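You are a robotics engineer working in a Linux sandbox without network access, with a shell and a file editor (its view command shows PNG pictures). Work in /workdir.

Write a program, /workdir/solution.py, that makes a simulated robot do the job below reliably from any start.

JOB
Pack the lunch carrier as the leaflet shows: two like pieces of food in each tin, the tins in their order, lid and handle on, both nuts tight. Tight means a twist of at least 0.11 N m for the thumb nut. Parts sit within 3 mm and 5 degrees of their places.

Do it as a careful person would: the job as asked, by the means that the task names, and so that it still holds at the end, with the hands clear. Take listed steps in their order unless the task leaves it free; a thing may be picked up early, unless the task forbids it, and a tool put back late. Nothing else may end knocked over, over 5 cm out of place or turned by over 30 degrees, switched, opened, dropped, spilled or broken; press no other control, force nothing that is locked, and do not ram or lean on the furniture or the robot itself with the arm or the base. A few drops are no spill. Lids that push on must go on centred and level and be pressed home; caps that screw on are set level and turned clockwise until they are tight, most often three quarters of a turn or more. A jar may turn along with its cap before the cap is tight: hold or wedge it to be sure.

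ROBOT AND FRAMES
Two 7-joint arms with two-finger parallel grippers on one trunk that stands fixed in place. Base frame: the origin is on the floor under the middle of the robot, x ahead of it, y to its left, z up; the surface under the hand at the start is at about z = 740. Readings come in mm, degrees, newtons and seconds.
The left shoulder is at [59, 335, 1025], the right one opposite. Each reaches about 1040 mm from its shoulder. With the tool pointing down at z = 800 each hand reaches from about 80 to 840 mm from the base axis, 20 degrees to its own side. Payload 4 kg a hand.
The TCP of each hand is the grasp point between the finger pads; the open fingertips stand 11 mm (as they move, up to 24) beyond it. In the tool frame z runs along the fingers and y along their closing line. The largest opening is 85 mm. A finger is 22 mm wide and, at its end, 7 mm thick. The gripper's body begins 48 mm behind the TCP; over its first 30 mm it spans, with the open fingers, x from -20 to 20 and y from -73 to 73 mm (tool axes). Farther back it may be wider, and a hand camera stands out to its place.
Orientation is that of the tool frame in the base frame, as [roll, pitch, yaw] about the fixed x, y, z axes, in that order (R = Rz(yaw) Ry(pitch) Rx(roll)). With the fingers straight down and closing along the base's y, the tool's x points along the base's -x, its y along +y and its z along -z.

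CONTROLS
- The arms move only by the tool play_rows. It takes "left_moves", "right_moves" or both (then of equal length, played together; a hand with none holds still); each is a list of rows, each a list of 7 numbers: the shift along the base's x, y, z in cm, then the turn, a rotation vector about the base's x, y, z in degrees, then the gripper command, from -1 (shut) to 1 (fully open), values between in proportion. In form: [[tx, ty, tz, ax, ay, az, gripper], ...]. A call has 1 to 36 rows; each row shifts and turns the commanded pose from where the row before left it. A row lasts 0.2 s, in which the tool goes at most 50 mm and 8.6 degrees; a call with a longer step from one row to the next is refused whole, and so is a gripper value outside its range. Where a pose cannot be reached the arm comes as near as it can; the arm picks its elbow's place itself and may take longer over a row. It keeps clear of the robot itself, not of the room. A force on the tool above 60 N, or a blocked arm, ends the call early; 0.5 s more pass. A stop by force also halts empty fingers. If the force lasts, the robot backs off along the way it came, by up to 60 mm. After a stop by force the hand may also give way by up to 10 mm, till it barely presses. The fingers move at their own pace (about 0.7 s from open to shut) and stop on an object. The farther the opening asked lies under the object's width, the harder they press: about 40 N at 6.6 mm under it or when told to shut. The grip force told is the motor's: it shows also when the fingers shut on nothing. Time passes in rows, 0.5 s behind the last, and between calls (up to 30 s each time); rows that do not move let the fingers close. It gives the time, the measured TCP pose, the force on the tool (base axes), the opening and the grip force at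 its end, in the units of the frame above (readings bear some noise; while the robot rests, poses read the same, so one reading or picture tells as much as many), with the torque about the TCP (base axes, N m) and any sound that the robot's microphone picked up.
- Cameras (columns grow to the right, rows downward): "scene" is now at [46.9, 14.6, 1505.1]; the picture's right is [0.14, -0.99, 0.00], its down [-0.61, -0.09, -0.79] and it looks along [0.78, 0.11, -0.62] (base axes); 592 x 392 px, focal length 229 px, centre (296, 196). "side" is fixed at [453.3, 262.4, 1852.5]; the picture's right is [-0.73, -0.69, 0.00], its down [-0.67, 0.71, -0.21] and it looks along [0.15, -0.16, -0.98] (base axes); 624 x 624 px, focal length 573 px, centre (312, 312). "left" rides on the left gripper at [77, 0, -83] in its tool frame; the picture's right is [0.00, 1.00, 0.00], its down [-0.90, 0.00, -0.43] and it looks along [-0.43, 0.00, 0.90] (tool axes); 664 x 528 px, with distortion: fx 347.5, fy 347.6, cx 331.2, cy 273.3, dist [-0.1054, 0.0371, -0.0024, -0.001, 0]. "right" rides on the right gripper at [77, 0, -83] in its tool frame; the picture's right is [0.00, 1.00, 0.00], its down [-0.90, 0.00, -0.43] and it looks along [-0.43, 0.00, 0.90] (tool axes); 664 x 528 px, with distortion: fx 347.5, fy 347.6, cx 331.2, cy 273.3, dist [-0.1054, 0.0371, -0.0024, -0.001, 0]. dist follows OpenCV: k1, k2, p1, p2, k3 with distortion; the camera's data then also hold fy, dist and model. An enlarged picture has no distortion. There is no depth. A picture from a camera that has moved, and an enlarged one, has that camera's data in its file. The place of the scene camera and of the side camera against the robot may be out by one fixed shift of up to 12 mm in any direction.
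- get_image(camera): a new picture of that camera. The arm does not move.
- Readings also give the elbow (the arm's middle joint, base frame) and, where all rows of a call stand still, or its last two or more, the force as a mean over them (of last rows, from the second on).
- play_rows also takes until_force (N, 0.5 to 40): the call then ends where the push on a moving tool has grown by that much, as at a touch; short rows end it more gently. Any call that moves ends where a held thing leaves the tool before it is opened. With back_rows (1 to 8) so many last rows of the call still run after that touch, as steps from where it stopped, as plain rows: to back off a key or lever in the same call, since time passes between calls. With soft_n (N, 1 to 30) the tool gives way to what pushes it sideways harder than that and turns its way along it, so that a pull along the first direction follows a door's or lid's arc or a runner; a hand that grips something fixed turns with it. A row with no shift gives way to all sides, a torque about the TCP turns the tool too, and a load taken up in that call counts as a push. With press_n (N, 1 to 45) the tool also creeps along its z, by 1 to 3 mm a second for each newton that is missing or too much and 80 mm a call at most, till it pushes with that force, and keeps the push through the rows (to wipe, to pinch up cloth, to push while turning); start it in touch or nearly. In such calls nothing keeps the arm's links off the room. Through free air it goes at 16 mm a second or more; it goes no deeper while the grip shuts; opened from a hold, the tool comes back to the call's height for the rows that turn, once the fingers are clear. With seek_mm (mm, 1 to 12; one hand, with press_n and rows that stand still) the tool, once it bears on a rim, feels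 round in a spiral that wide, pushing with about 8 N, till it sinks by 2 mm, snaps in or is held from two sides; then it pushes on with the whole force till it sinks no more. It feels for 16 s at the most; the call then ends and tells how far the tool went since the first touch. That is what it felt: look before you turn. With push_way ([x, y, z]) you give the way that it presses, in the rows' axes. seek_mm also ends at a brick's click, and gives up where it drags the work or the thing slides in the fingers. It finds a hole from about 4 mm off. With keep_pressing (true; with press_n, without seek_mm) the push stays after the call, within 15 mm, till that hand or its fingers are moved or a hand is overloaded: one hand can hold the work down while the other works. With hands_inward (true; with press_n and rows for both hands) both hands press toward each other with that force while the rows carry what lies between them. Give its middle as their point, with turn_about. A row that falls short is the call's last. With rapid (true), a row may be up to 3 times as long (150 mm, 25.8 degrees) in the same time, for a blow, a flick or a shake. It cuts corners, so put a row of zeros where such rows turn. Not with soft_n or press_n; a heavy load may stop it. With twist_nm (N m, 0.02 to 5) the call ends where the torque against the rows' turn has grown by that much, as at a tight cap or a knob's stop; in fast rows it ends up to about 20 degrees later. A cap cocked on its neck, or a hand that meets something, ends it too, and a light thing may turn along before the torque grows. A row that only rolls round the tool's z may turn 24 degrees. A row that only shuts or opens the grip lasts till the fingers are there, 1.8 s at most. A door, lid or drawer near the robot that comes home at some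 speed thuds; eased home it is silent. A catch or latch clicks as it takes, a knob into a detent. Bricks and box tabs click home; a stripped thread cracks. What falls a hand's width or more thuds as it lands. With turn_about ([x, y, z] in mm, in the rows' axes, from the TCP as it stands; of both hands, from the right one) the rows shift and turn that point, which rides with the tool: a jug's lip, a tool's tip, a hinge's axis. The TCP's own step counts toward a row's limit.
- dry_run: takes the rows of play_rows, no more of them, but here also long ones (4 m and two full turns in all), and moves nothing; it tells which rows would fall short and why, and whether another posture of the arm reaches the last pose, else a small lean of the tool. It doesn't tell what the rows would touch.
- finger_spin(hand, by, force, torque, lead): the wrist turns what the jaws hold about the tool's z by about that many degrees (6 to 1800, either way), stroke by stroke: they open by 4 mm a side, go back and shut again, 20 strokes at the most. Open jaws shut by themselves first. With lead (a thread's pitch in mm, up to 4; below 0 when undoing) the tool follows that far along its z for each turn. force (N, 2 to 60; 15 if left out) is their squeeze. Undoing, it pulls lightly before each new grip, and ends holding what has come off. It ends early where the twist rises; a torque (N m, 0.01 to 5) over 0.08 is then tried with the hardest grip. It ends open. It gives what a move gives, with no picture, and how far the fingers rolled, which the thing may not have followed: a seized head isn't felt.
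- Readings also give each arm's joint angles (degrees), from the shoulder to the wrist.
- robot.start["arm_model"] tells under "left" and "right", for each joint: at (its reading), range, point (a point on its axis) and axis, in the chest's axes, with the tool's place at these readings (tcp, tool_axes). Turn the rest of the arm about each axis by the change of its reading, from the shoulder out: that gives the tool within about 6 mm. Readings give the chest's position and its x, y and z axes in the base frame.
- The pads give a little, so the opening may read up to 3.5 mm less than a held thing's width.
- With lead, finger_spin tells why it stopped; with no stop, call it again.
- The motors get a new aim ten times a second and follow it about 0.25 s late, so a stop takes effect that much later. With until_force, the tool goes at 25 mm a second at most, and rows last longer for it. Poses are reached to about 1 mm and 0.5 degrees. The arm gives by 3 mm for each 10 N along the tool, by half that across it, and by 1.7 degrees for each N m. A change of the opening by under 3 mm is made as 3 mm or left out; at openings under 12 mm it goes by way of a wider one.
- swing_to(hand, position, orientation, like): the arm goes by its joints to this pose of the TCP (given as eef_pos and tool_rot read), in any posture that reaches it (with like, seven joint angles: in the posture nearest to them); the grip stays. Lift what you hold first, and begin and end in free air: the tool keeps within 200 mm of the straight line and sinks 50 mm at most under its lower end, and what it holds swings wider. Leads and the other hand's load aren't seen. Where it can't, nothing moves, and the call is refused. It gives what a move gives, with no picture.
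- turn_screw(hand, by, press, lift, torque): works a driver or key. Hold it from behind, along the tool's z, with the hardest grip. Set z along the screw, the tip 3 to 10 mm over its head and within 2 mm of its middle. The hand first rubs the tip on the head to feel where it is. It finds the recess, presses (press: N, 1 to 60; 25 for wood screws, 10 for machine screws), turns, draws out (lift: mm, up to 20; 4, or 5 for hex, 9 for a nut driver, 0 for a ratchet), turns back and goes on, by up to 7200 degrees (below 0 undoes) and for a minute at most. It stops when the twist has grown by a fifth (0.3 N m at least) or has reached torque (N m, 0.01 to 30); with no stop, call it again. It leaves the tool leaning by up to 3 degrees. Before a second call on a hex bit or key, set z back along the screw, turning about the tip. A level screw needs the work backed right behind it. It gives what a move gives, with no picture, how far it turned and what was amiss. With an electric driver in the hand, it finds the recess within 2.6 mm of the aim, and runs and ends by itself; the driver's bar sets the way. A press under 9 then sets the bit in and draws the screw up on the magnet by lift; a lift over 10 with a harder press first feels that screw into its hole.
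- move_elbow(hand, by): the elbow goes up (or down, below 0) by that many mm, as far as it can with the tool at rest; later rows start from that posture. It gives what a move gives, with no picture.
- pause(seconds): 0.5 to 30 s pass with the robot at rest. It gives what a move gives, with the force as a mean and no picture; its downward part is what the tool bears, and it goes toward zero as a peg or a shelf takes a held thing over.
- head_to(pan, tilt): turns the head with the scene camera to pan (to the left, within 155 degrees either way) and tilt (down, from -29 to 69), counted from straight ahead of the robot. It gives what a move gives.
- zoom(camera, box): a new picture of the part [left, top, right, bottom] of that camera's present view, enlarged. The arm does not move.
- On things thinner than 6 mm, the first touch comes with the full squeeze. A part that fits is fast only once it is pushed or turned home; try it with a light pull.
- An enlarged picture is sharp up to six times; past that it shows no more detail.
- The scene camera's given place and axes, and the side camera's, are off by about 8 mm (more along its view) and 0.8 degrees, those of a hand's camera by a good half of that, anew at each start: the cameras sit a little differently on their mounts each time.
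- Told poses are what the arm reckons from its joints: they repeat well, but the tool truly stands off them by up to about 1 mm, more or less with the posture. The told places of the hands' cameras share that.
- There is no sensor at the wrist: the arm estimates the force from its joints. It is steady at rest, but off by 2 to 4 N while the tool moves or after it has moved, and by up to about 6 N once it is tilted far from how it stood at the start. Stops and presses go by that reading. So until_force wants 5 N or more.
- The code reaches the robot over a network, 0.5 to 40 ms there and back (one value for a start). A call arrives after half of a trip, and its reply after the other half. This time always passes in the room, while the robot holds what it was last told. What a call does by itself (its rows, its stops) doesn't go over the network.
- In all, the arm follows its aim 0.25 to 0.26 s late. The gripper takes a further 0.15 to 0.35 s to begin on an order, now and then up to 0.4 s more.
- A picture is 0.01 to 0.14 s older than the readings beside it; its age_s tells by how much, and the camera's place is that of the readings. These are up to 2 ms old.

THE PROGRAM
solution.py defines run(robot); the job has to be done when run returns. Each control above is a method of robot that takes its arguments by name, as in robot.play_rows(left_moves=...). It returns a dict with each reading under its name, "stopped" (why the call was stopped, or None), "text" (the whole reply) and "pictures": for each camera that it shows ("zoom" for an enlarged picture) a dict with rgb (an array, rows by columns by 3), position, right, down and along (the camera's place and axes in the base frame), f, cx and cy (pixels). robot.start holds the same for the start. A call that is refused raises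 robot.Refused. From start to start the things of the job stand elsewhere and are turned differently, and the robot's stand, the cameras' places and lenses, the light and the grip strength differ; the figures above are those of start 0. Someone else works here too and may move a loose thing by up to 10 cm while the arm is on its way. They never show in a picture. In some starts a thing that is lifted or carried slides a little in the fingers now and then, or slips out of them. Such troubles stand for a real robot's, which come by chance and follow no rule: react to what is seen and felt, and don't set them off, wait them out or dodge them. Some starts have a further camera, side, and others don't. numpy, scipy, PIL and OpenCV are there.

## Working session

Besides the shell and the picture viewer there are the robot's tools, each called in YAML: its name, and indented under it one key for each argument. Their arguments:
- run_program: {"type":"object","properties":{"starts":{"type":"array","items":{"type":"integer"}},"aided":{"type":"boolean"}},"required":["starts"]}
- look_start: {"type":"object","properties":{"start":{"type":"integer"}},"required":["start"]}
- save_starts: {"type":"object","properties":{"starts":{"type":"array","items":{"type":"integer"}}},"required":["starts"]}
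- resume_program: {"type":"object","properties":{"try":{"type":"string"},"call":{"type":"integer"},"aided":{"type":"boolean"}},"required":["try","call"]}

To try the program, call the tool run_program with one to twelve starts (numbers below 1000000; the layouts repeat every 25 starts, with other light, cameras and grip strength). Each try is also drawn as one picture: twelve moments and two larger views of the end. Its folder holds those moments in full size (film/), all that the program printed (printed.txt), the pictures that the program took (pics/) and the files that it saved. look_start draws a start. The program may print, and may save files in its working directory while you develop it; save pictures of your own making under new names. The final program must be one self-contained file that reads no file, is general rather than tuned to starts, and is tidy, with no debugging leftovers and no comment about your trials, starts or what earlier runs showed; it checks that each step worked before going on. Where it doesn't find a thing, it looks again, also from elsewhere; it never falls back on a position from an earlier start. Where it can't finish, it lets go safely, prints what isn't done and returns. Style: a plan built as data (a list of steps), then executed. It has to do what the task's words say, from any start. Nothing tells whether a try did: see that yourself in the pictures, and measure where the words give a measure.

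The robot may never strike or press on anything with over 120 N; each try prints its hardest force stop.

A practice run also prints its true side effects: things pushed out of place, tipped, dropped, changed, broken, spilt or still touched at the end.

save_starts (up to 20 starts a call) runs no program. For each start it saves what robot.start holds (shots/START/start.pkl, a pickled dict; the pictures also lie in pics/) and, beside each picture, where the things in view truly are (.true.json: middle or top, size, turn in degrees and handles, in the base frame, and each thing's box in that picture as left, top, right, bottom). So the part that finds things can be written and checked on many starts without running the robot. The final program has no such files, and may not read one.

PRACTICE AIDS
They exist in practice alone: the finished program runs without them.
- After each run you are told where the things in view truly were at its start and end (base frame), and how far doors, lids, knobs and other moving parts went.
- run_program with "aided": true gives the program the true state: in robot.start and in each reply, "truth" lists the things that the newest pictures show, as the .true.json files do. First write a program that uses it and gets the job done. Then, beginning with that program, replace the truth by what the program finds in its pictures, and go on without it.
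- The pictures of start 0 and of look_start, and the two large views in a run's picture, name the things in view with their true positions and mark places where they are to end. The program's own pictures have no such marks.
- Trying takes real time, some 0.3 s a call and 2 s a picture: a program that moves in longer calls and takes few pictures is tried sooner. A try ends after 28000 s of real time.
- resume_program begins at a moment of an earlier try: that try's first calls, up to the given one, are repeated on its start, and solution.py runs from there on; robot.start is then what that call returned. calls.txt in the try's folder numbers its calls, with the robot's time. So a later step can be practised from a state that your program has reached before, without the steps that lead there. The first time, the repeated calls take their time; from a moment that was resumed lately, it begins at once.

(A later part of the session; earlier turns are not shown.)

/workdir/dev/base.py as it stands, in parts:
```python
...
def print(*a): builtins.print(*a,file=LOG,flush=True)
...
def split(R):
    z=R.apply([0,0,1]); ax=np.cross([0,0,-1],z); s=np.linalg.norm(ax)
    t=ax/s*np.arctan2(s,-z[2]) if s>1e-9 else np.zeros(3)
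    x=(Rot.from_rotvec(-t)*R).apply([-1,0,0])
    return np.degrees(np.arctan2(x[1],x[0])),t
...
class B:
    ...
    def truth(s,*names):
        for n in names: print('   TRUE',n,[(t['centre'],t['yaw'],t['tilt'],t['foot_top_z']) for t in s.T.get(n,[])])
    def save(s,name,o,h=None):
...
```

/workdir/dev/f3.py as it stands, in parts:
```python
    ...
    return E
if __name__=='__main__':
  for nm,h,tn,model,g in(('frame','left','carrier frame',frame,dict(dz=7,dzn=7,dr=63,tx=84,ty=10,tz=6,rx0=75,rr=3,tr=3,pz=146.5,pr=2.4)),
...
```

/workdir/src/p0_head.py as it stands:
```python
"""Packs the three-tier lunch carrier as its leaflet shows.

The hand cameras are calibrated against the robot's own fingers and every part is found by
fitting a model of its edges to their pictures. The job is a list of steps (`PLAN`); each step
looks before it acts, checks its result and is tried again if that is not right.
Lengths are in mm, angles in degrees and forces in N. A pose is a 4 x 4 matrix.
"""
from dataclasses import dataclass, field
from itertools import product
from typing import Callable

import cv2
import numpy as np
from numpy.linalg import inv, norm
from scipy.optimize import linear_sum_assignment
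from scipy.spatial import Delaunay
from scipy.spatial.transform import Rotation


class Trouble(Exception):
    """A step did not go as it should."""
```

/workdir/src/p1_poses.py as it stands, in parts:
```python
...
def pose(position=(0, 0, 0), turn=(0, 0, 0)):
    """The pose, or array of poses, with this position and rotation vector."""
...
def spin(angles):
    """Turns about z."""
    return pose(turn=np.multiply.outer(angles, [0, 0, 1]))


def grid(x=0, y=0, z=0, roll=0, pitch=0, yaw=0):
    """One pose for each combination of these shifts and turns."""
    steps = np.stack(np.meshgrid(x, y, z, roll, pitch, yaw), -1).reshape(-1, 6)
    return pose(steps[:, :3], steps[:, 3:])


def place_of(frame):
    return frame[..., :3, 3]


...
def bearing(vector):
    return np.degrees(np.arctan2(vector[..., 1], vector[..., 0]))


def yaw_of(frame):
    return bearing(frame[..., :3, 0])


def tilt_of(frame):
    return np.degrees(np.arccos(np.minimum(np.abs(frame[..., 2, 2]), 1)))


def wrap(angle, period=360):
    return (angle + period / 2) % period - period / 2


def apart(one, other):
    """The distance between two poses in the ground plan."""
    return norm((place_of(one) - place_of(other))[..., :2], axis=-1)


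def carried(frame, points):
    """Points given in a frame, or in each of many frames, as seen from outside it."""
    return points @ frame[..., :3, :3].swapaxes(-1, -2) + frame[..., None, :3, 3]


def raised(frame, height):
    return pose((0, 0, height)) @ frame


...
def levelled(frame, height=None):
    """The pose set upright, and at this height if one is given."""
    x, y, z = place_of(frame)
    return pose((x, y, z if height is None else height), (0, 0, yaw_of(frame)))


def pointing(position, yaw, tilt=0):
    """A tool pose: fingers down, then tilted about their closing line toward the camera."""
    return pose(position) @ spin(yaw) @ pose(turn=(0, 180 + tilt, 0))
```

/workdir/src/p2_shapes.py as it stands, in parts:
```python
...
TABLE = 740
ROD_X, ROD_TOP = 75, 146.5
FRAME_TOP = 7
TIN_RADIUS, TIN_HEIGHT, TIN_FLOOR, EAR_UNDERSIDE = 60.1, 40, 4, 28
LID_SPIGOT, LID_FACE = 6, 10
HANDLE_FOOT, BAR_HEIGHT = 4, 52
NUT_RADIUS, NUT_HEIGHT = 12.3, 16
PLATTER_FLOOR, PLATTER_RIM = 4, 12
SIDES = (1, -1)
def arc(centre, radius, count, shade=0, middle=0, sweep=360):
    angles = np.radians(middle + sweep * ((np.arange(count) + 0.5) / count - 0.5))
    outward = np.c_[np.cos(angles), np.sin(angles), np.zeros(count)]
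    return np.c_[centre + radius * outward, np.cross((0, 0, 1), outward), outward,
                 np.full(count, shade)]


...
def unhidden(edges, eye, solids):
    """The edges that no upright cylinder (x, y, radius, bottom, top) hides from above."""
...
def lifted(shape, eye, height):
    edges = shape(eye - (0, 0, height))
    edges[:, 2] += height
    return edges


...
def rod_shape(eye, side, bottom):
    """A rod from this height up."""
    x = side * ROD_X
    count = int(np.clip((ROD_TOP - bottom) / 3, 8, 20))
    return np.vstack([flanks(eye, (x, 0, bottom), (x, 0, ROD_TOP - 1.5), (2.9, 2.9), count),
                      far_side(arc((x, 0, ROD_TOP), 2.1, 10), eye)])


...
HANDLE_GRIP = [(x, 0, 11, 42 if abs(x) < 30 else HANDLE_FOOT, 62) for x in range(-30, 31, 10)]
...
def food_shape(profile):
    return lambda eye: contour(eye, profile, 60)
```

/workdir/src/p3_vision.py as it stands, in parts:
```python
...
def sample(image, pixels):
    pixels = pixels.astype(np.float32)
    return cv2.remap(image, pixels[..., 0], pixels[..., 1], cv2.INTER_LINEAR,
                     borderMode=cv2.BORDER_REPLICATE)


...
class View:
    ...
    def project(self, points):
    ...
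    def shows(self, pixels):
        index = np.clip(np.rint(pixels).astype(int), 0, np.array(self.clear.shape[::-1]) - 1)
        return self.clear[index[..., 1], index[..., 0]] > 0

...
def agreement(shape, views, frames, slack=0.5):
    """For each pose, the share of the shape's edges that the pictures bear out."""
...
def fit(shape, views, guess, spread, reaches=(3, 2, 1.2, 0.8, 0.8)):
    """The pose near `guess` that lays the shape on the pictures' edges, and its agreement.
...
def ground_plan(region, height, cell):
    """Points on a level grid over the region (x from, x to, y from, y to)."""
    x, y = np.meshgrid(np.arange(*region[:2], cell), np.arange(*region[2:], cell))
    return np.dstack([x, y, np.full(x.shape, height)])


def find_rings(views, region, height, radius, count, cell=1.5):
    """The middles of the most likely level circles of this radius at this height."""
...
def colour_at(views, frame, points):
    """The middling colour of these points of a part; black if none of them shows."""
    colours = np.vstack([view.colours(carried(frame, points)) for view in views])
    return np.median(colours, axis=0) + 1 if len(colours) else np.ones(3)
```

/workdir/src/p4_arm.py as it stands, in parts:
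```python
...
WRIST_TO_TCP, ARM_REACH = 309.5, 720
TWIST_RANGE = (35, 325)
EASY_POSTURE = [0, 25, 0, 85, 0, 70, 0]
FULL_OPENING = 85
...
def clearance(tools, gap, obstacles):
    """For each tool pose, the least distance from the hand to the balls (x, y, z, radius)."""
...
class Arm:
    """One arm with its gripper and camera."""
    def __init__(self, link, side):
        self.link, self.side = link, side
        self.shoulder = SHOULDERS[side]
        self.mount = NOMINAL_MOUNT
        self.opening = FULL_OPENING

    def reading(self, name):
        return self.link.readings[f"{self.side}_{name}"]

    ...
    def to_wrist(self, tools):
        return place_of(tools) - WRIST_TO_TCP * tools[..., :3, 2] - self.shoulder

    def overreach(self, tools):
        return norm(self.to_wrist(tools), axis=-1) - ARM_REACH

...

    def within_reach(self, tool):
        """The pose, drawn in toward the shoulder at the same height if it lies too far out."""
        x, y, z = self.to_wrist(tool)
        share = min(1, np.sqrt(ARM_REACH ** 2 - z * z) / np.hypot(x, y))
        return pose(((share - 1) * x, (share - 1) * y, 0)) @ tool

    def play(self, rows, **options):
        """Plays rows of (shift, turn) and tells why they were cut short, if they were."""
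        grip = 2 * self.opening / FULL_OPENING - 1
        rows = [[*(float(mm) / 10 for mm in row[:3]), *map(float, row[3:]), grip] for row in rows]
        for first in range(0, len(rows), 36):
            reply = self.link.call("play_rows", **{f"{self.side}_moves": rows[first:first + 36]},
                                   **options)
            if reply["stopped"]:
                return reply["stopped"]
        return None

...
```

```bash
cd /workdir/src; cat > p5_parts.py <<'E'
# ---------------------------------------------------------------------------------- parts

FIXED = 1e-3
STANDING = (5, 5, 1, FIXED, FIXED, 5)
SURE = 0.55
WORKSPACE = (400, 1000, -470, 800)


@dataclass(frozen=True, eq=False)
class Kind:
    """How a sort of part looks and how it is taken."""
    name: str
    shape: Callable
    solids: list                  # upright cylinders: x, y, radius, bottom, top
    ring: tuple                   # a circle to find it by: radius, height, distance from the middle
    probe: np.ndarray = None      # points whose colour tells it from other things
    looks_right: Callable = None  # of that colour's red, green and blue
    is_round: bool = False
    grips: np.ndarray = None      # tool poses in the part's frame
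    play: tuple = None            # how far it may lie off that grip, along and about its axes
    opening: float = 0            # of the jaws on the way in
    squeeze: float = 0            # the opening asked for to hold it
    width: float = 0              # the opening that is read when it is held
    release: float = 0            # the opening that lets it go

    @property
    def symmetries(self):
        return spin(np.arange(0, 360, 15 if self.is_round else 180))

    @property
    def height(self):
        return max(top for *_, top in self.solids)


def grips_at(point, depth, tilts, yaws=(0,), rise=0):
    """Tool poses with this point `depth` beyond the TCP; `rise` is mm for each degree of tilt."""
    return np.array([raised(pointing(point, yaw, tilt), rise * abs(tilt)) @ pose((0, 0, -depth))
                     for yaw in yaws for tilt in tilts])


def spot(height, radius):
    return arc((0, 0, height), radius, 16)[:, :3]


def food(name, profile, squeeze, looks_right):
    return Kind(name, food_shape(profile), [(0, 0, 21.5, 0, 16), (0, 0, 14, 0, profile[-1][1])],
                (21, 9, 0), spot(16, 10), looks_right, is_round=True,
                grips=grips_at((0, 0, 0), 25, (0,)), play=(2, 0.5, 0.7, FIXED, FIXED, FIXED),
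                opening=56, squeeze=squeeze, width=41.5, release=50)


def is_leaf_green(red, green, blue):
    return green > 0.98 * red and red < 190 and blue < 0.9 * green


TIN_EARS = [(x * side, 0, 10, EAR_UNDERSIDE, 32) for x in (65, 75) for side in SIDES]
HANDLE_FEET = [(x * side, 0, 15, 0, HANDLE_FOOT) for x in (45, 60, 73) for side in SIDES]
FRAME_RODS = [(ROD_X * side, 0, *size) for side in SIDES
              for size in ((14, 0, FRAME_TOP), (3, 0, ROD_TOP))]

FRAME = Kind("frame", frame_shape, [(0, 0, 63, 0, FRAME_TOP), *FRAME_RODS], (62.5, 6, 0),
             spot(FRAME_TOP, 40), lambda red, green, blue: blue > 0.55 * red)
TIN = Kind("tin", tin_shape, [(0, 0, TIN_RADIUS, 0, TIN_HEIGHT), *TIN_EARS], (57.1, 39, 0),
           grips=np.vstack([grips_at((0, 58.6 * side, 26), 10, (0, 8, 16, 24, -8, -16), (0, 180))
                            for side in SIDES]),
           play=(2, 1, 2, 2, 3, 2), opening=30, squeeze=0, width=4, release=20)
LID = Kind("lid", lid_shape, [(0, 0, 60, 0, LID_FACE), (0, 0, 11.2, LID_FACE, 29)],
           (60, LID_FACE, 0), spot(29, 5), lambda red, green, blue: red < 150, is_round=True,
           grips=grips_at((0, 0, 21), 17, (0, 10, 20, 28, 35), rise=0.06),
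           play=(2, 0.4, 2, 0.5, 3, FIXED), opening=50, squeeze=0, width=22.3, release=45)
HANDLE = Kind("handle", handle_shape, HANDLE_GRIP + HANDLE_FEET, (12.55, HANDLE_FOOT, ROD_X),
              grips=grips_at((0, 0, BAR_HEIGHT), 8, (0, 8, 16, 24, -8, -16), (0, 180)),
              play=(3, 1, 2, 2, 3, 1.5), opening=50, squeeze=0, width=18.7, release=45)
NUT = Kind("nut", nut_shape, [(0, 0, 12.5, 0, NUT_HEIGHT)], (NUT_RADIUS, NUT_HEIGHT, 0),
           spot(NUT_HEIGHT, 8), lambda red, green, blue: red > 90 and blue < 0.93 * green,
           is_round=True, grips=grips_at((0, 0, 10), 16.5, (0, 10, 20, 28, 35), rise=0.12),
           play=(2, 0.4, 1, FIXED, 1, FIXED), opening=42, squeeze=20, width=24, release=33)
VINE_LEAF = food("vine leaf", [(18, 1), (21.2, 6), (21.2, 11), (18, 17), (11, 21)], 40,
                 is_leaf_green)
KIBBEH = food("kibbeh", [(19, 1), (21.2, 6), (20.5, 11), (16, 19), (6, 26)], 41,
              lambda red, green, blue: green < 0.66 * red)
BISCUIT = food("biscuit", [(19, 1), (20.8, 4), (20, 9), (15, 17), (6, 22)], 41,
               lambda red, green, blue: green > 0.78 * red and not is_leaf_green(red, green, blue))
FOODS = (VINE_LEAF, KIBBEH, BISCUIT)
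TIN_COLOURS = ("red", "yellow", "green")  # by the share of green in their enamel


def looks_like(kind, views, frame):
    return kind.probe is None or kind.looks_right(*colour_at(views, frame, kind.probe))


def locate(kind, views, region, height, count):
    """The poses of things of this kind that stand at this height, the clearest first."""
    radius, level, offset = kind.ring
    sightings = []
    for middle in find_rings(views, region, height + level, radius, count):
        near = [view for view in views
                if view.shows(view.project(middle + spot(0, radius))).mean() > 0.3]
        if not near or any(apart(pose(middle), other) < offset + 5 for _, other in sightings):
            continue
        guess = pose(middle - (0, 0, level))
        if not kind.is_round:
            turns = guess @ spin(np.arange(0, 360 if offset else 180, 2)) @ pose((-offset, 0, 0))
            merits = [agreement(kind.shape, near, some, 1.5)
                      for some in np.split(turns, len(turns) // 15)]
            guess = turns[np.argmax(np.concatenate(merits))]
        frame, quality = fit(kind.shape, near, guess, STANDING)
        if quality > SURE and looks_like(kind, near, frame):
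            sightings.append((quality, frame))
    return [frame for _, frame in sorted(sightings, key=lambda sighting: -sighting[0])]


def enamel_green(views, frame):
    """The share of green against red in a tin's outer wall."""
    colours = []
    for view in views:
        eye, wall = view.eye(frame), arc((0, 0, 22), 60, 60)
        sight = (eye - wall[:, :3]) / norm(eye - wall[:, :3], axis=1, keepdims=True)
        facing = np.sum(sight * wall[:, 6:9], axis=1) > 0.25
        if facing.any():
            colours += list(view.colours(carried(frame, wall[facing, :3])))
    red, green, _ = np.median(colours, axis=0) + 1 if colours else (np.nan,) * 3
    return green / red


def platter_outline(views):
    """Points round the rim of the largest blue thing on the table, or None."""
    points = ground_plan(WORKSPACE, TABLE + PLATTER_RIM - 2, 3)
    votes = 0
    for view in views:
        pixels = view.project(points)
        red, _, blue = np.moveaxis(sample(view.rgb, pixels).astype(int), -1, 0)
        votes = votes + view.shows(pixels) * np.where(blue > 1.1 * red + 5, 1, -1)
    count, labels, sizes, _ = cv2.connectedComponentsWithStats(np.uint8(votes > 0))
    if count < 2:
        return None
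    blue = points[labels == 1 + np.argmax(sizes[1:, cv2.CC_STAT_AREA])]
    corners = cv2.boxPoints(cv2.minAreaRect(np.float32(blue[:, :2])))
    rim = np.vstack([np.linspace(a, b, 30) for a, b in zip(corners, np.roll(corners, 1, 0))])
    return np.c_[rim, np.full(len(rim), TABLE + PLATTER_RIM)]


@dataclass(eq=False)
class Thing:
    name: str
    kind: Kind
    frame: np.ndarray

    def balls(self):
        """Its upper outlines and thin rods as balls (x, y, z, radius)."""
        balls = []
        for x, y, radius, bottom, top in self.kind.solids:
            if radius < 4:
                balls += [(x, y, z, radius) for z in np.arange(top - 2, bottom, -7)]
            else:
                outline = arc((x, y, top), radius, int(0.6 * radius) + 4)
                balls += [(*point, 0) for point in outline[:, :3]]
        balls = np.array(balls)
        return np.c_[carried(self.frame, balls[:, :3]), balls[:, 3]]

    def hulls(self):
        return [carried(self.frame, np.vstack([spot(z, radius * 1.03) + (x, y, 0) for z in levels]))
                for x, y, radius, *levels in self.kind.solids]


class Bench:
    """What is known of the things on the table and of what is packed."""

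    def __init__(self, views):
        self.things, self.seats = [], {}
        self.platter = platter_outline(views)
        self.missing = [] if self.platter is not None else ["platter"]
        wanted = [(FRAME, 1, 5), (TIN, 3, 6), (LID, 1, 5), (HANDLE, 1, 30), (NUT, 2, 14),
                  *[(kind, 2, 12) for kind in FOODS]]
        for kind, number, tries in wanted:
            height = TABLE + PLATTER_FLOOR * (kind in FOODS)
            frames = [frame for frame in locate(kind, views, WORKSPACE, height, tries)
                      if self.is_vacant(frame)][:number]
            names = [kind.name] * number
            if kind is TIN:
                greens = [enamel_green(views, frame) for frame in frames]
                frames = [frames[k] for k in np.argsort(greens) if np.isfinite(greens[k])]
                names = [f"{colour} tin" for colour in TIN_COLOURS]
            self.things += [Thing(name, kind, frame) for name, frame in zip(names, frames)]
            self.missing += [kind.name] * (number - len(frames))

    @property
    def carrier(self):
        return self.things[0]

    @property
    def loose(self):
        return [thing for thing in self.things[1:] if thing not in self.seats]

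    def packed(self, *kinds):
        return [thing for thing in self.seats if thing.kind in kinds]

    def is_vacant(self, frame, but=None):
        """Whether no other known thing already stands where this pose is."""
        for thing in self.things:
            x, y, z = place_of(inv(thing.frame) @ frame)
            if thing is not but and abs(z) < 30 and any(
                    np.hypot(x - cx, y - cy) < radius for cx, cy, radius, *_ in thing.kind.solids):
                return False
        return True

    def move_carrier(self, frame):
        """Notes where the carrier stands; its ends keep their names."""
        turn = 180 * (abs(wrap(yaw_of(frame) - yaw_of(self.carrier.frame))) > 90)
        self.carrier.frame = frame @ spin(turn)
        for thing, seat in self.seats.items():
            thing.frame = self.carrier.frame @ seat

    def obstacles(self, but=()):
        rim = np.c_[self.platter, np.zeros(len(self.platter))]
        return np.vstack([rim, *[thing.balls() for thing in self.things if thing not in but]])

    def is_on_table(self, points):
        """Whether the points lie among the things, which all stand on the table."""
        return Delaunay(self.obstacles()[:, :2]).find_simplex(points[..., :2]) >= 0

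    def carrier_kind(self):
        """How the carrier looks from above with what is packed so far."""
        layers = self.packed(TIN, LID)
        if not layers:
            return FRAME
        shown = layers[-1:] + self.packed(HANDLE)
        levels = [self.seats[thing][2, 3] for thing in shown]
        stack = [(0, 0, TIN_RADIUS, 0, levels[0] + shown[0].kind.ring[1])]
        tall = [(x, y, radius, self.seats[thing][2, 3] + bottom, self.seats[thing][2, 3] + top)
                for thing in self.packed(HANDLE) for x, y, radius, bottom, top in HANDLE_GRIP]
        nuts = [(*self.seats[nut][:2, 3], 12.5, stack[0][4], self.seats[nut][2, 3] + NUT_HEIGHT)
                for nut in self.packed(NUT)]

        def shape(eye):
            top, *handle = (lifted(thing.kind.shape, eye, z) for thing, z in zip(shown, levels))
            rods = unhidden(self.rods_shape(eye), eye, stack)
            return unhidden(np.vstack([unhidden(np.vstack([top, rods]), eye, tall), *handle]),
                            eye, nuts)

        radius, level, _ = shown[0].kind.ring
        return Kind("carrier", shape, FRAME.solids, (radius, levels[0] + level, 0))

    def rods_shape(self, eye, sides=SIDES):
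        """The rods above all that is threaded on them."""
        levels = [self.seats[thing][2, 3] + (32 if thing.kind is TIN else HANDLE_FOOT)
                  for thing in self.packed(TIN, HANDLE)]
        return np.vstack([rod_shape(eye, side, max([60, *levels]) + 2) for side in sides])


E
cat > p6_plan.py <<'E'
# ---------------------------------------------------------------------------------- planning

TRAVEL_HEIGHT = TABLE + 235
NO_LEAN = pose()[None]
TIN_LEANS = grid(roll=(0, -5, 5, -10, 10, -14, 14))
FOOD_LEANS = np.array([raised(pose(turn=turn), -0.35 * norm(turn)) for turn in
                       [(0, 0, 0), *spot(0, 5)[::2], *spot(0, 10)]])
CARRIER_PLAN = np.array([(0, 0, 63), (ROD_X, 0, 14), (-ROD_X, 0, 14)])


def leaning(tools, leans, depth):
    """Each tool pose with each lean about the point that lies `depth` beyond its TCP."""
    pivot = pose((0, 0, depth))
    return (tools[:, None] @ pivot @ leans @ inv(pivot)).reshape(-1, 4, 4)


def strain(arm, tools, gap, obstacles, rise):
    """How awkward it is to come down to each tool pose, straight over the last `rise` mm.

    It is infinite where the arm does not reach or the hand would touch something.
    """
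    over = arm.overreach(raised(tools, rise))
    twist = np.abs(arm.twist(tools) - 180)
    able = (over < 0) & (twist < TWIST_SPAN)
    room = np.zeros(len(tools))
    if able.any():
        near = obstacles[norm(obstacles[:, :2] - place_of(tools)[:, :2].mean(0), axis=1) < 330]
        near = np.vstack([near, (0, 0, 0, 0)])
        room[able] = np.min([clearance(arm.within_reach(raised(tools[able], height)), gap, near)
                             for height in (0, 60, 120)], axis=0)
    backward = np.maximum(-tools[:, 2, 0], 0)
    cost = (0.1 * np.maximum(over + 30, 0) + 0.1 * np.maximum(twist - 100, 0) + 0.005 * twist
            + 0.8 * np.maximum(12 - room, 0) + 0.2 * tilt_of(tools) + 20 * backward)
    return np.where(able & (room > 1), cost, np.inf)


def way_in(arm, bench, thing, grip):
    """The cost and tool pose of the best way to take a thing with this grip."""
    kind = thing.kind
    tools = levelled(thing.frame) @ kind.symmetries @ grip
    penalty = 0
    if kind is TIN:
        tools = leaning(tools, TIN_LEANS, 10)
        lift = place_of(tools @ inv(grip))[:, 2] - thing.frame[2, 3]
        penalty = np.where(lift > -0.1, 0.8 * lift, np.inf)
    costs = penalty + strain(arm, tools, kind.opening, bench.obstacles(but=[thing]), 45)
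    return costs.min(), tools[np.argmin(costs)]


def way_down(arm, bench, thing, grip, goal):
    """The cost and tool pose of the best way to set a thing that is held so at its goal."""
    kind, but, rise = thing.kind, [thing], 40
    if kind in FOODS:
        tools = leaning(goal @ spin([0, 180]) @ grip, FOOD_LEANS, 20)
        but = [thing, *bench.seats]
    else:
        tools = goal @ kind.symmetries @ grip
    if kind is TIN:
        rise = TABLE + ROD_TOP - goal[2, 3]
    costs = strain(arm, tools, kind.release, bench.obstacles(but), rise)
    return costs.min(), tools[np.argmin(costs)]


def choose_grasp(arms, bench, thing, goal):
    """The cost, arm, grip and tool pose that suit both taking the thing and setting it down."""
    options = []
    for arm, grip in product(arms, thing.kind.grips):
        cost, tool = way_in(arm, bench, thing, grip)
        if np.isfinite(cost):
            cost += way_down(arm, bench, thing, grip, goal)[0] + 2 * arm.is_parked
        options.append((cost, arm, grip, tool))
    return min(options, key=lambda option: option[0])


def slide_path(start, end, count):
    """Level poses from one carrier pose to another, or to each of many, the short way round."""
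    share = np.linspace(0, 1, count).reshape(-1, *[1] * (end.ndim - 2))
    turn = wrap(yaw_of(end) - yaw_of(start), 180)
    places = place_of(start) + share[..., None] * (place_of(end) - place_of(start)) * (1, 1, 0)
    return pose(places) @ spin(yaw_of(start) + share * turn)


def carrier_room(frames, points):
    """For each carrier pose, its distance from the nearest of these points in the ground plan."""
    middles = carried(frames, CARRIER_PLAN * (1, 1, 0))[..., :2]
    return np.min(cKDTree(points[:, :2]).query(middles)[0] - CARRIER_PLAN[:, 2], axis=-1)


def is_in_the_way(nuts, start, spots):
    """Whether each nut would be swept by the carrier's slide or crowded by it afterward."""
    path = slide_path(start, spots, 12)
    return np.array([(carrier_room(path, place_of(nut)[None]).min(axis=0) < 32)
                     | (carrier_room(spots, place_of(nut)[None]) < 60) for nut in nuts])


def work_spot(bench, turner, helper):
    """Where the carrier is best packed: both arms reach it, and `turner` can turn both nuts."""
    here = levelled(bench.carrier.frame)
    places = ground_plan((450, 800, -100, 480), here[2, 3], 12).reshape(-1, 3)
    across = bearing(places - turner.shoulder) + 90
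    spots = np.vstack([here[None], *[pose(places) @ spin(across + more) for more in (-8, 0, 8)]])
    nuts = [thing for thing in bench.loose if thing.kind is NUT]
    fixed = bench.obstacles(but=[bench.carrier, *bench.seats, *nuts])
    path = slide_path(here, spots, 12)
    room = carrier_room(path, fixed)
    over = np.max([turner.overreach(pointing(place_of(spots @ pose((ROD_X * side, 0, 215))), 0))
                   for side in SIDES], axis=0)
    skew = np.abs(wrap(yaw_of(spots) - bearing(place_of(spots) - turner.shoulder) - 90, 180))
    stretch = norm((place_of(spots) - helper.shoulder)[:, :2], axis=1)
    on_table = bench.is_on_table(carried(spots, spot(0, 63))).all(axis=1)
    cost = (0.03 * apart(spots, here) + 0.3 * skew + 0.3 * np.maximum(over + 25, 0)
            + 0.25 * np.maximum(stretch - 690, 0) + 0.5 * np.maximum(50 - room[-1], 0)
            + 0.7 * np.maximum(25 - room.min(axis=0), 0) + 5 * (np.arange(len(spots)) > 0)
            + 3 * is_in_the_way([nut.frame for nut in nuts], here, spots).sum(axis=0))
    able = (over < 0) & (skew < 18) & on_table & (room.min(axis=0) >= min(8, room[0, 0] - 1))
    if not able.any():
        raise Trouble("there is no free place for the carrier within reach")
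    return spots[np.argmin(np.where(able, cost, np.inf))]


def place_aside(bench, nut, spot_for_carrier, turner):
    """A free place on the table for a nut that is in the carrier's way."""
    places = pose(ground_plan(WORKSPACE, TABLE, 15).reshape(-1, 3))
    room = cKDTree(bench.obstacles(but=[nut])[:, :2]).query(place_of(places)[:, :2])[0]
    free = (room > 65) & bench.is_on_table(carried(places, spot(0, 15))).all(axis=1)
    inside_platter = Delaunay(bench.platter[:, :2]).find_simplex(place_of(places)[:, :2]) >= 0
    places = places[free & ~inside_platter]
    places = places[~is_in_the_way(places, bench.carrier.frame, spot_for_carrier)]
    if not len(places):
        raise Trouble("there is no free place for the nut")
    over = turner.overreach(pointing(place_of(raised(places, 80)), 0))
    cost = (apart(places, nut.frame) + 3 * np.maximum(over + 20, 0)
            + 3 * np.maximum(170 - apart(places, spot_for_carrier), 0))
    return places[np.argmin(cost)]


def choose_slide(arms, bench, tin, path):
    """The arm and the tool poses that draw the carrier farthest along its path by a tin's wall."""
    others = bench.obstacles(but=[bench.carrier, *bench.seats])
    options = []
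    for arm, grip in product(arms, TIN.grips):
        tools = path @ inv(path[0]) @ levelled(tin.frame) @ grip
        twist = np.abs(arm.twist(tools) - 180)
        able = ((arm.overreach(raised(tools, 45)) < 0) & (twist < TWIST_SPAN)
                & (clearance(tools, TIN.release, others) > 5))
        count = np.argmin(np.append(able, False))
        cost = strain(arm, tools[:1], TIN.opening, bench.obstacles(but=[tin]), 45)[0]
        cost += 40 * (1 - count / len(path)) + 0.03 * twist.max() + 2 * arm.is_parked
        options.append((cost if count > 1 else np.inf, arm, grip, tools[:count]))
    return min(options, key=lambda option: option[0])


E
python3 - <<'E'
s=open('p0_head.py').read().replace("from scipy.optimize import linear_sum_assignment\n","").replace("import Delaunay","import Delaunay, cKDTree").replace("dataclass, field","dataclass"); open('p0_head.py','w').write(s)
s=open('p4_arm.py').read().replace("TWIST_RANGE = (35, 325)","TWIST_SPAN = 143")
a=s.index("    def within_reach"); b=s.index("    def play")
s=s[:a]+'''    def within_reach(self, tools):
        """The poses, drawn in toward the shoulder at the same height if they lie too far out."""
        wrist = self.to_wrist(tools)
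        share = np.sqrt(ARM_REACH ** 2 - wrist[..., 2] ** 2) / norm(wrist[..., :2], axis=-1)
        return pose(np.minimum(share - 1, 0)[..., None] * wrist * (1, 1, 0)) @ tools

'''+s[b:]
s=s.replace('''        self.opening = FULL_OPENING

''','''        self.opening = FULL_OPENING
        self.is_parked = False

''',1)
open('p4_arm.py','w').write(s)
E
cd ../dev; export OMP_NUM_THREADS=1; cat > t4.py <<'E'
from off import *
def layout(st):
    out={}
    for f in glob.glob(f'/workdir/shots/{st}/pics/*.true.json'):
        for t in json.load(open(f))['things']: out[t['name'],tuple(t['centre'])]=t
    return list(out.values())
KN={'frame':FRAME,' tin':TIN,'lid':LID,'handle':HANDLE,'nut':NUT,'vine':VINE_LEAF,'kibbeh':KIBBEH,'biscuit':BISCUIT}
def bench_of(L):
    b=Bench.__new__(Bench); b.things=[]; b.seats={}
    for nm,k in KN.items():
        for t in L:
            if nm in t['name']: b.things.append(Thing(t['name'] if k is TIN else k.name,k,pose((*t['centre'][:2],t['foot_top_z'][0]),(0,0,t['yaw']))))
    t=[t for t in L if 'platter' in t['name']][0]; c=np.array([[125,80],[-125,80],[-125,-80],[125,-80]])
    rim=np.vstack([np.linspace(a,b_,30) for a,b_ in zip(c,np.roll(c,1,0))]); b.platter=carried(pose((*t['centre'][:2],752),(0,0,t['yaw'])),np.c_[rim,0*rim[:,0]])
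    return b
def simulate(b,tag):
    arms=[Arm(None,'left'),Arm(None,'right')]; out=[]
    def go(th,seat=None,goal=None):
        g=b.carrier.frame@seat if goal is None else goal
        c,arm,grip,tool=choose_grasp(arms,b,th,g); d=way_down(arm,b,th,grip,g)[1]
        out.append(f'{th.name[:3]}:{arm.side[0]}{tilt_of(tool):.0f}/{tilt_of(d):.0f}({c:.0f})' if c>9 or goal is not None else arm.side[0]); th.frame=g
        if goal is None: b.seats[th]=seat
        for a in arms: a.is_parked=a is not arm
    get=lambda n:[t for t in b.loose if t.name==n][0]
    for i,(col,fd) in enumerate((('green','vine leaf'),('red','kibbeh'),('yellow','biscuit'))):
        tin=get(col+' tin'); go(tin,pose((0,0,7+40*i)))
        if i==0:
          for it in range(4):
            s=work_spot(b,*arms); here=b.carrier.frame
            if apart(s,here)<1 and abs(wrap(yaw_of(s)-yaw_of(here),180))<1: break
            for nut in [t for t in b.loose if t.kind is NUT]:
                if is_in_the_way([nut.frame],here,s)[0]: go(nut,goal=place_aside(b,nut,s,arms[0]))
            path=slide_path(here,s,25); c,arm,grip,tools=choose_slide(arms,b,tin,path)
            out.append(f'slide {apart(s,here):.0f}/{wrap(yaw_of(s)-yaw_of(here),180):.0f}->{place_of(s)[:2].astype(int)} {arm.side[0]}{tilt_of(tools[0]) if len(tools) else -1:.0f} n{len(tools)}({c:.0f}) room{carrier_room(path,b.obstacles(but=[b.carrier,*b.seats])).min():.0f}/{carrier_room(s,b.obstacles(but=[b.carrier,*b.seats])):.0f}')
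            if len(tools): b.move_carrier(path[len(tools)-1])
        for s in SIDES: go(get(fd),pose((0,29*s,11+40*i)))
    go(get('lid'),pose((0,0,121))); go(get('handle'),pose((0,0,131)))
    for s in SIDES: go(get('nut'),pose((75*s,0,141)))
    print(tag,' '.join(out))
if __name__=='__main__':
  for st in range(25):
    t=time.time()
    try: simulate(bench_of(layout(st)),st)
    except (Trouble,IndexError) as e: print(st,'TROUBLE',repr(e))
  print(time.time()-t)
E
python3 t4.py
```

```text
0 l nut:l0/0(0) slide 129/-24->[606  92] l0 n25(4) room53/54 vin:l0/10(inf) vin:r0/10(13) l l r l r r lid:r20/20(9) han:r24/24(12) l l
1 l nut:l0/0(0) nut:l0/0(0) slide 116/-46->[606 164] l0 n25(4) room57/57 vin:l0/10(13) vin:l0/10(11) l l r l l r lid:r28/28(12) han:r24/24(10) l l
2 l nut:l0/0(0) nut:l0/0(0) slide 55/-20->[606  92] l0 n25(4) room57/57 vin:l0/10(inf) vin:r0/10(13) l l r l l r r r l l
3 l nut:l0/0(0) nut:l0/0(0) slide 161/65->[618 200] l8 n25(6) room35/50 vin:l0/10(inf) vin:l0/10(11) l l r l l r lid:r28/28(12) han:r24/24(11) l l
4 l nut:l0/0(0) slide 134/-28->[570 248] l0 n25(4) room33/57 vin:l0/10(10) vin:l0/10(11) l l l l l l l han:r24/24(13) l nut:l20/20(10)
5 l slide 140/81->[594 164] l0 n25(5) room50/56 vin:r0/10(12) vin:l0/10(13) l l r l l r r r l r
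6 l nut:l0/0(0) nut:l0/0(0) slide 123/-82->[594 188] l0 n25(4) room43/47 slide 12/0->[606 188] l0 n25(4) room46/46 slide 0/-8->[606 188] l0 n25(4) room46/50 vin:l0/10(12) vin:l0/10(11) l l l l l bis:l0/0(inf) lid:l28/28(11) han:r24/24(14) l l
7 l slide 28/66->[606 104] l0 n25(4) room38/50 vin:l0/10(inf) vin:l0/10(11) l l r l l r r r r nut:l10/10(10)
8 l nut:l0/0(0) slide 105/-17->[570 188] l0 n25(4) room28/51 vin:l0/10(10) vin:l0/10(11) l l l l l r r r l l
9 l nut:l0/0(0) slide 113/-19->[570 188] l0 n25(4) room46/51 vin:l0/10(10) vin:l0/10(11) l l l l l l l han:r16/16(9) nut:l10/10(10) l
10 l nut:l0/0(0) slide 195/77->[558 188] l8 n25(6) room43/49 slide 12/0->[570 188] l0 n25(4) room49/51 vin:l0/10(10) vin:l0/10(11) l l l l l l r r l l
11 l nut:l0/0(0) slide 99/-14->[618  68] l0 n25(4) room50/55 vin:r0/10(12) vin:l0/10(15) l l r l l r r r l l
12 l slide 76/89->[618 152] l0 n25(4) room40/47 vin:r0/10(13) vin:l0/10(15) l l r l l r lid:r28/28(11) han:l0/0(inf) l l
13 l slide 75/57->[594 128] l0 n25(4) room48/48 vin:r0/10(12) vin:l0/10(13) l l r l l r r han:l0/0(inf) l l
14 l nut:l0/0(0) slide 99/60->[618 104] l0 n25(4) room48/48 vin:l0/10(inf) vin:l0/10(11) l l r l l r r r l l
15 l nut:l0/0(0) slide 106/-16->[582 176] l0 n25(4) room44/55 vin:l0/10(10) vin:l0/10(11) l l l l l r r r l nut:l20/20(11)
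16 l nut:l10/10(4) slide 203/-8->[558 164] l0 n25(4) room42/56 vin:l0/10(11) vin:l0/10(11) l l l l l r r r l nut:l28/28(14)
17 l nut:l0/0(0) slide 62/79->[630 176] l0 n25(4) room43/56 vin:l0/10(11) vin:l0/10(11) red:l24/24(11) l l l l r lid:r20/20(9) han:r24/24(10) l l
18 l nut:l0/0(0) slide 65/-40->[630  32] l0 n25(4) room57/65 vin:r0/10(15) vin:r0/10(10) l r r yel:l5/0(10) r r lid:r35/35(14) han:l0/0(inf) l l
19 l nut:l28/28(13) slide 147/85->[570 260] l0 n25(4) room37/54 vin:l0/10(10) vin:l0/10(11) l l l l l l l han:r24/24(14) l l
20 l slide 38/42->[558 140] l0 n25(4) room80/83 slide 12/-1->[558 128] r0 n25(4) room72/72 slide 12/-1->[558 116] r0 n25(4) room60/60 slide 12/0->[570 116] r0 n25(4) room60/60 vin:r0/10(15) vin:r0/10(10) red:l16/16(10) l r l l r l r l l
21 l slide 117/62->[594 104] l0 n25(4) room55/55 vin:r0/10(12) vin:l0/10(14) l l r yel:l24/24(13) l r lid:r35/35(14) r l l
22 l nut:l0/0(0) nut:l0/0(0) slide 152/-63->[606 140] l0 n25(5) room40/51 vin:l0/10(11) vin:l0/10(11) l l l l l r r r l l
23 l nut:l0/0(0) slide 100/68->[630  56] l0 n25(5) room56/64 vin:l0/0(inf) vin:r0/10(12) l l r l r r r han:l0/0(inf) l nut:l35/35(17)
24 l nut:l0/0(0) nut:l0/0(0) slide 115/-27->[618 116] l0 n25(4) room33/51 vin:l0/10(inf) vin:r0/10(13) l l r l l r r han:r24/24(12) l l
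3.6496245861053467
```

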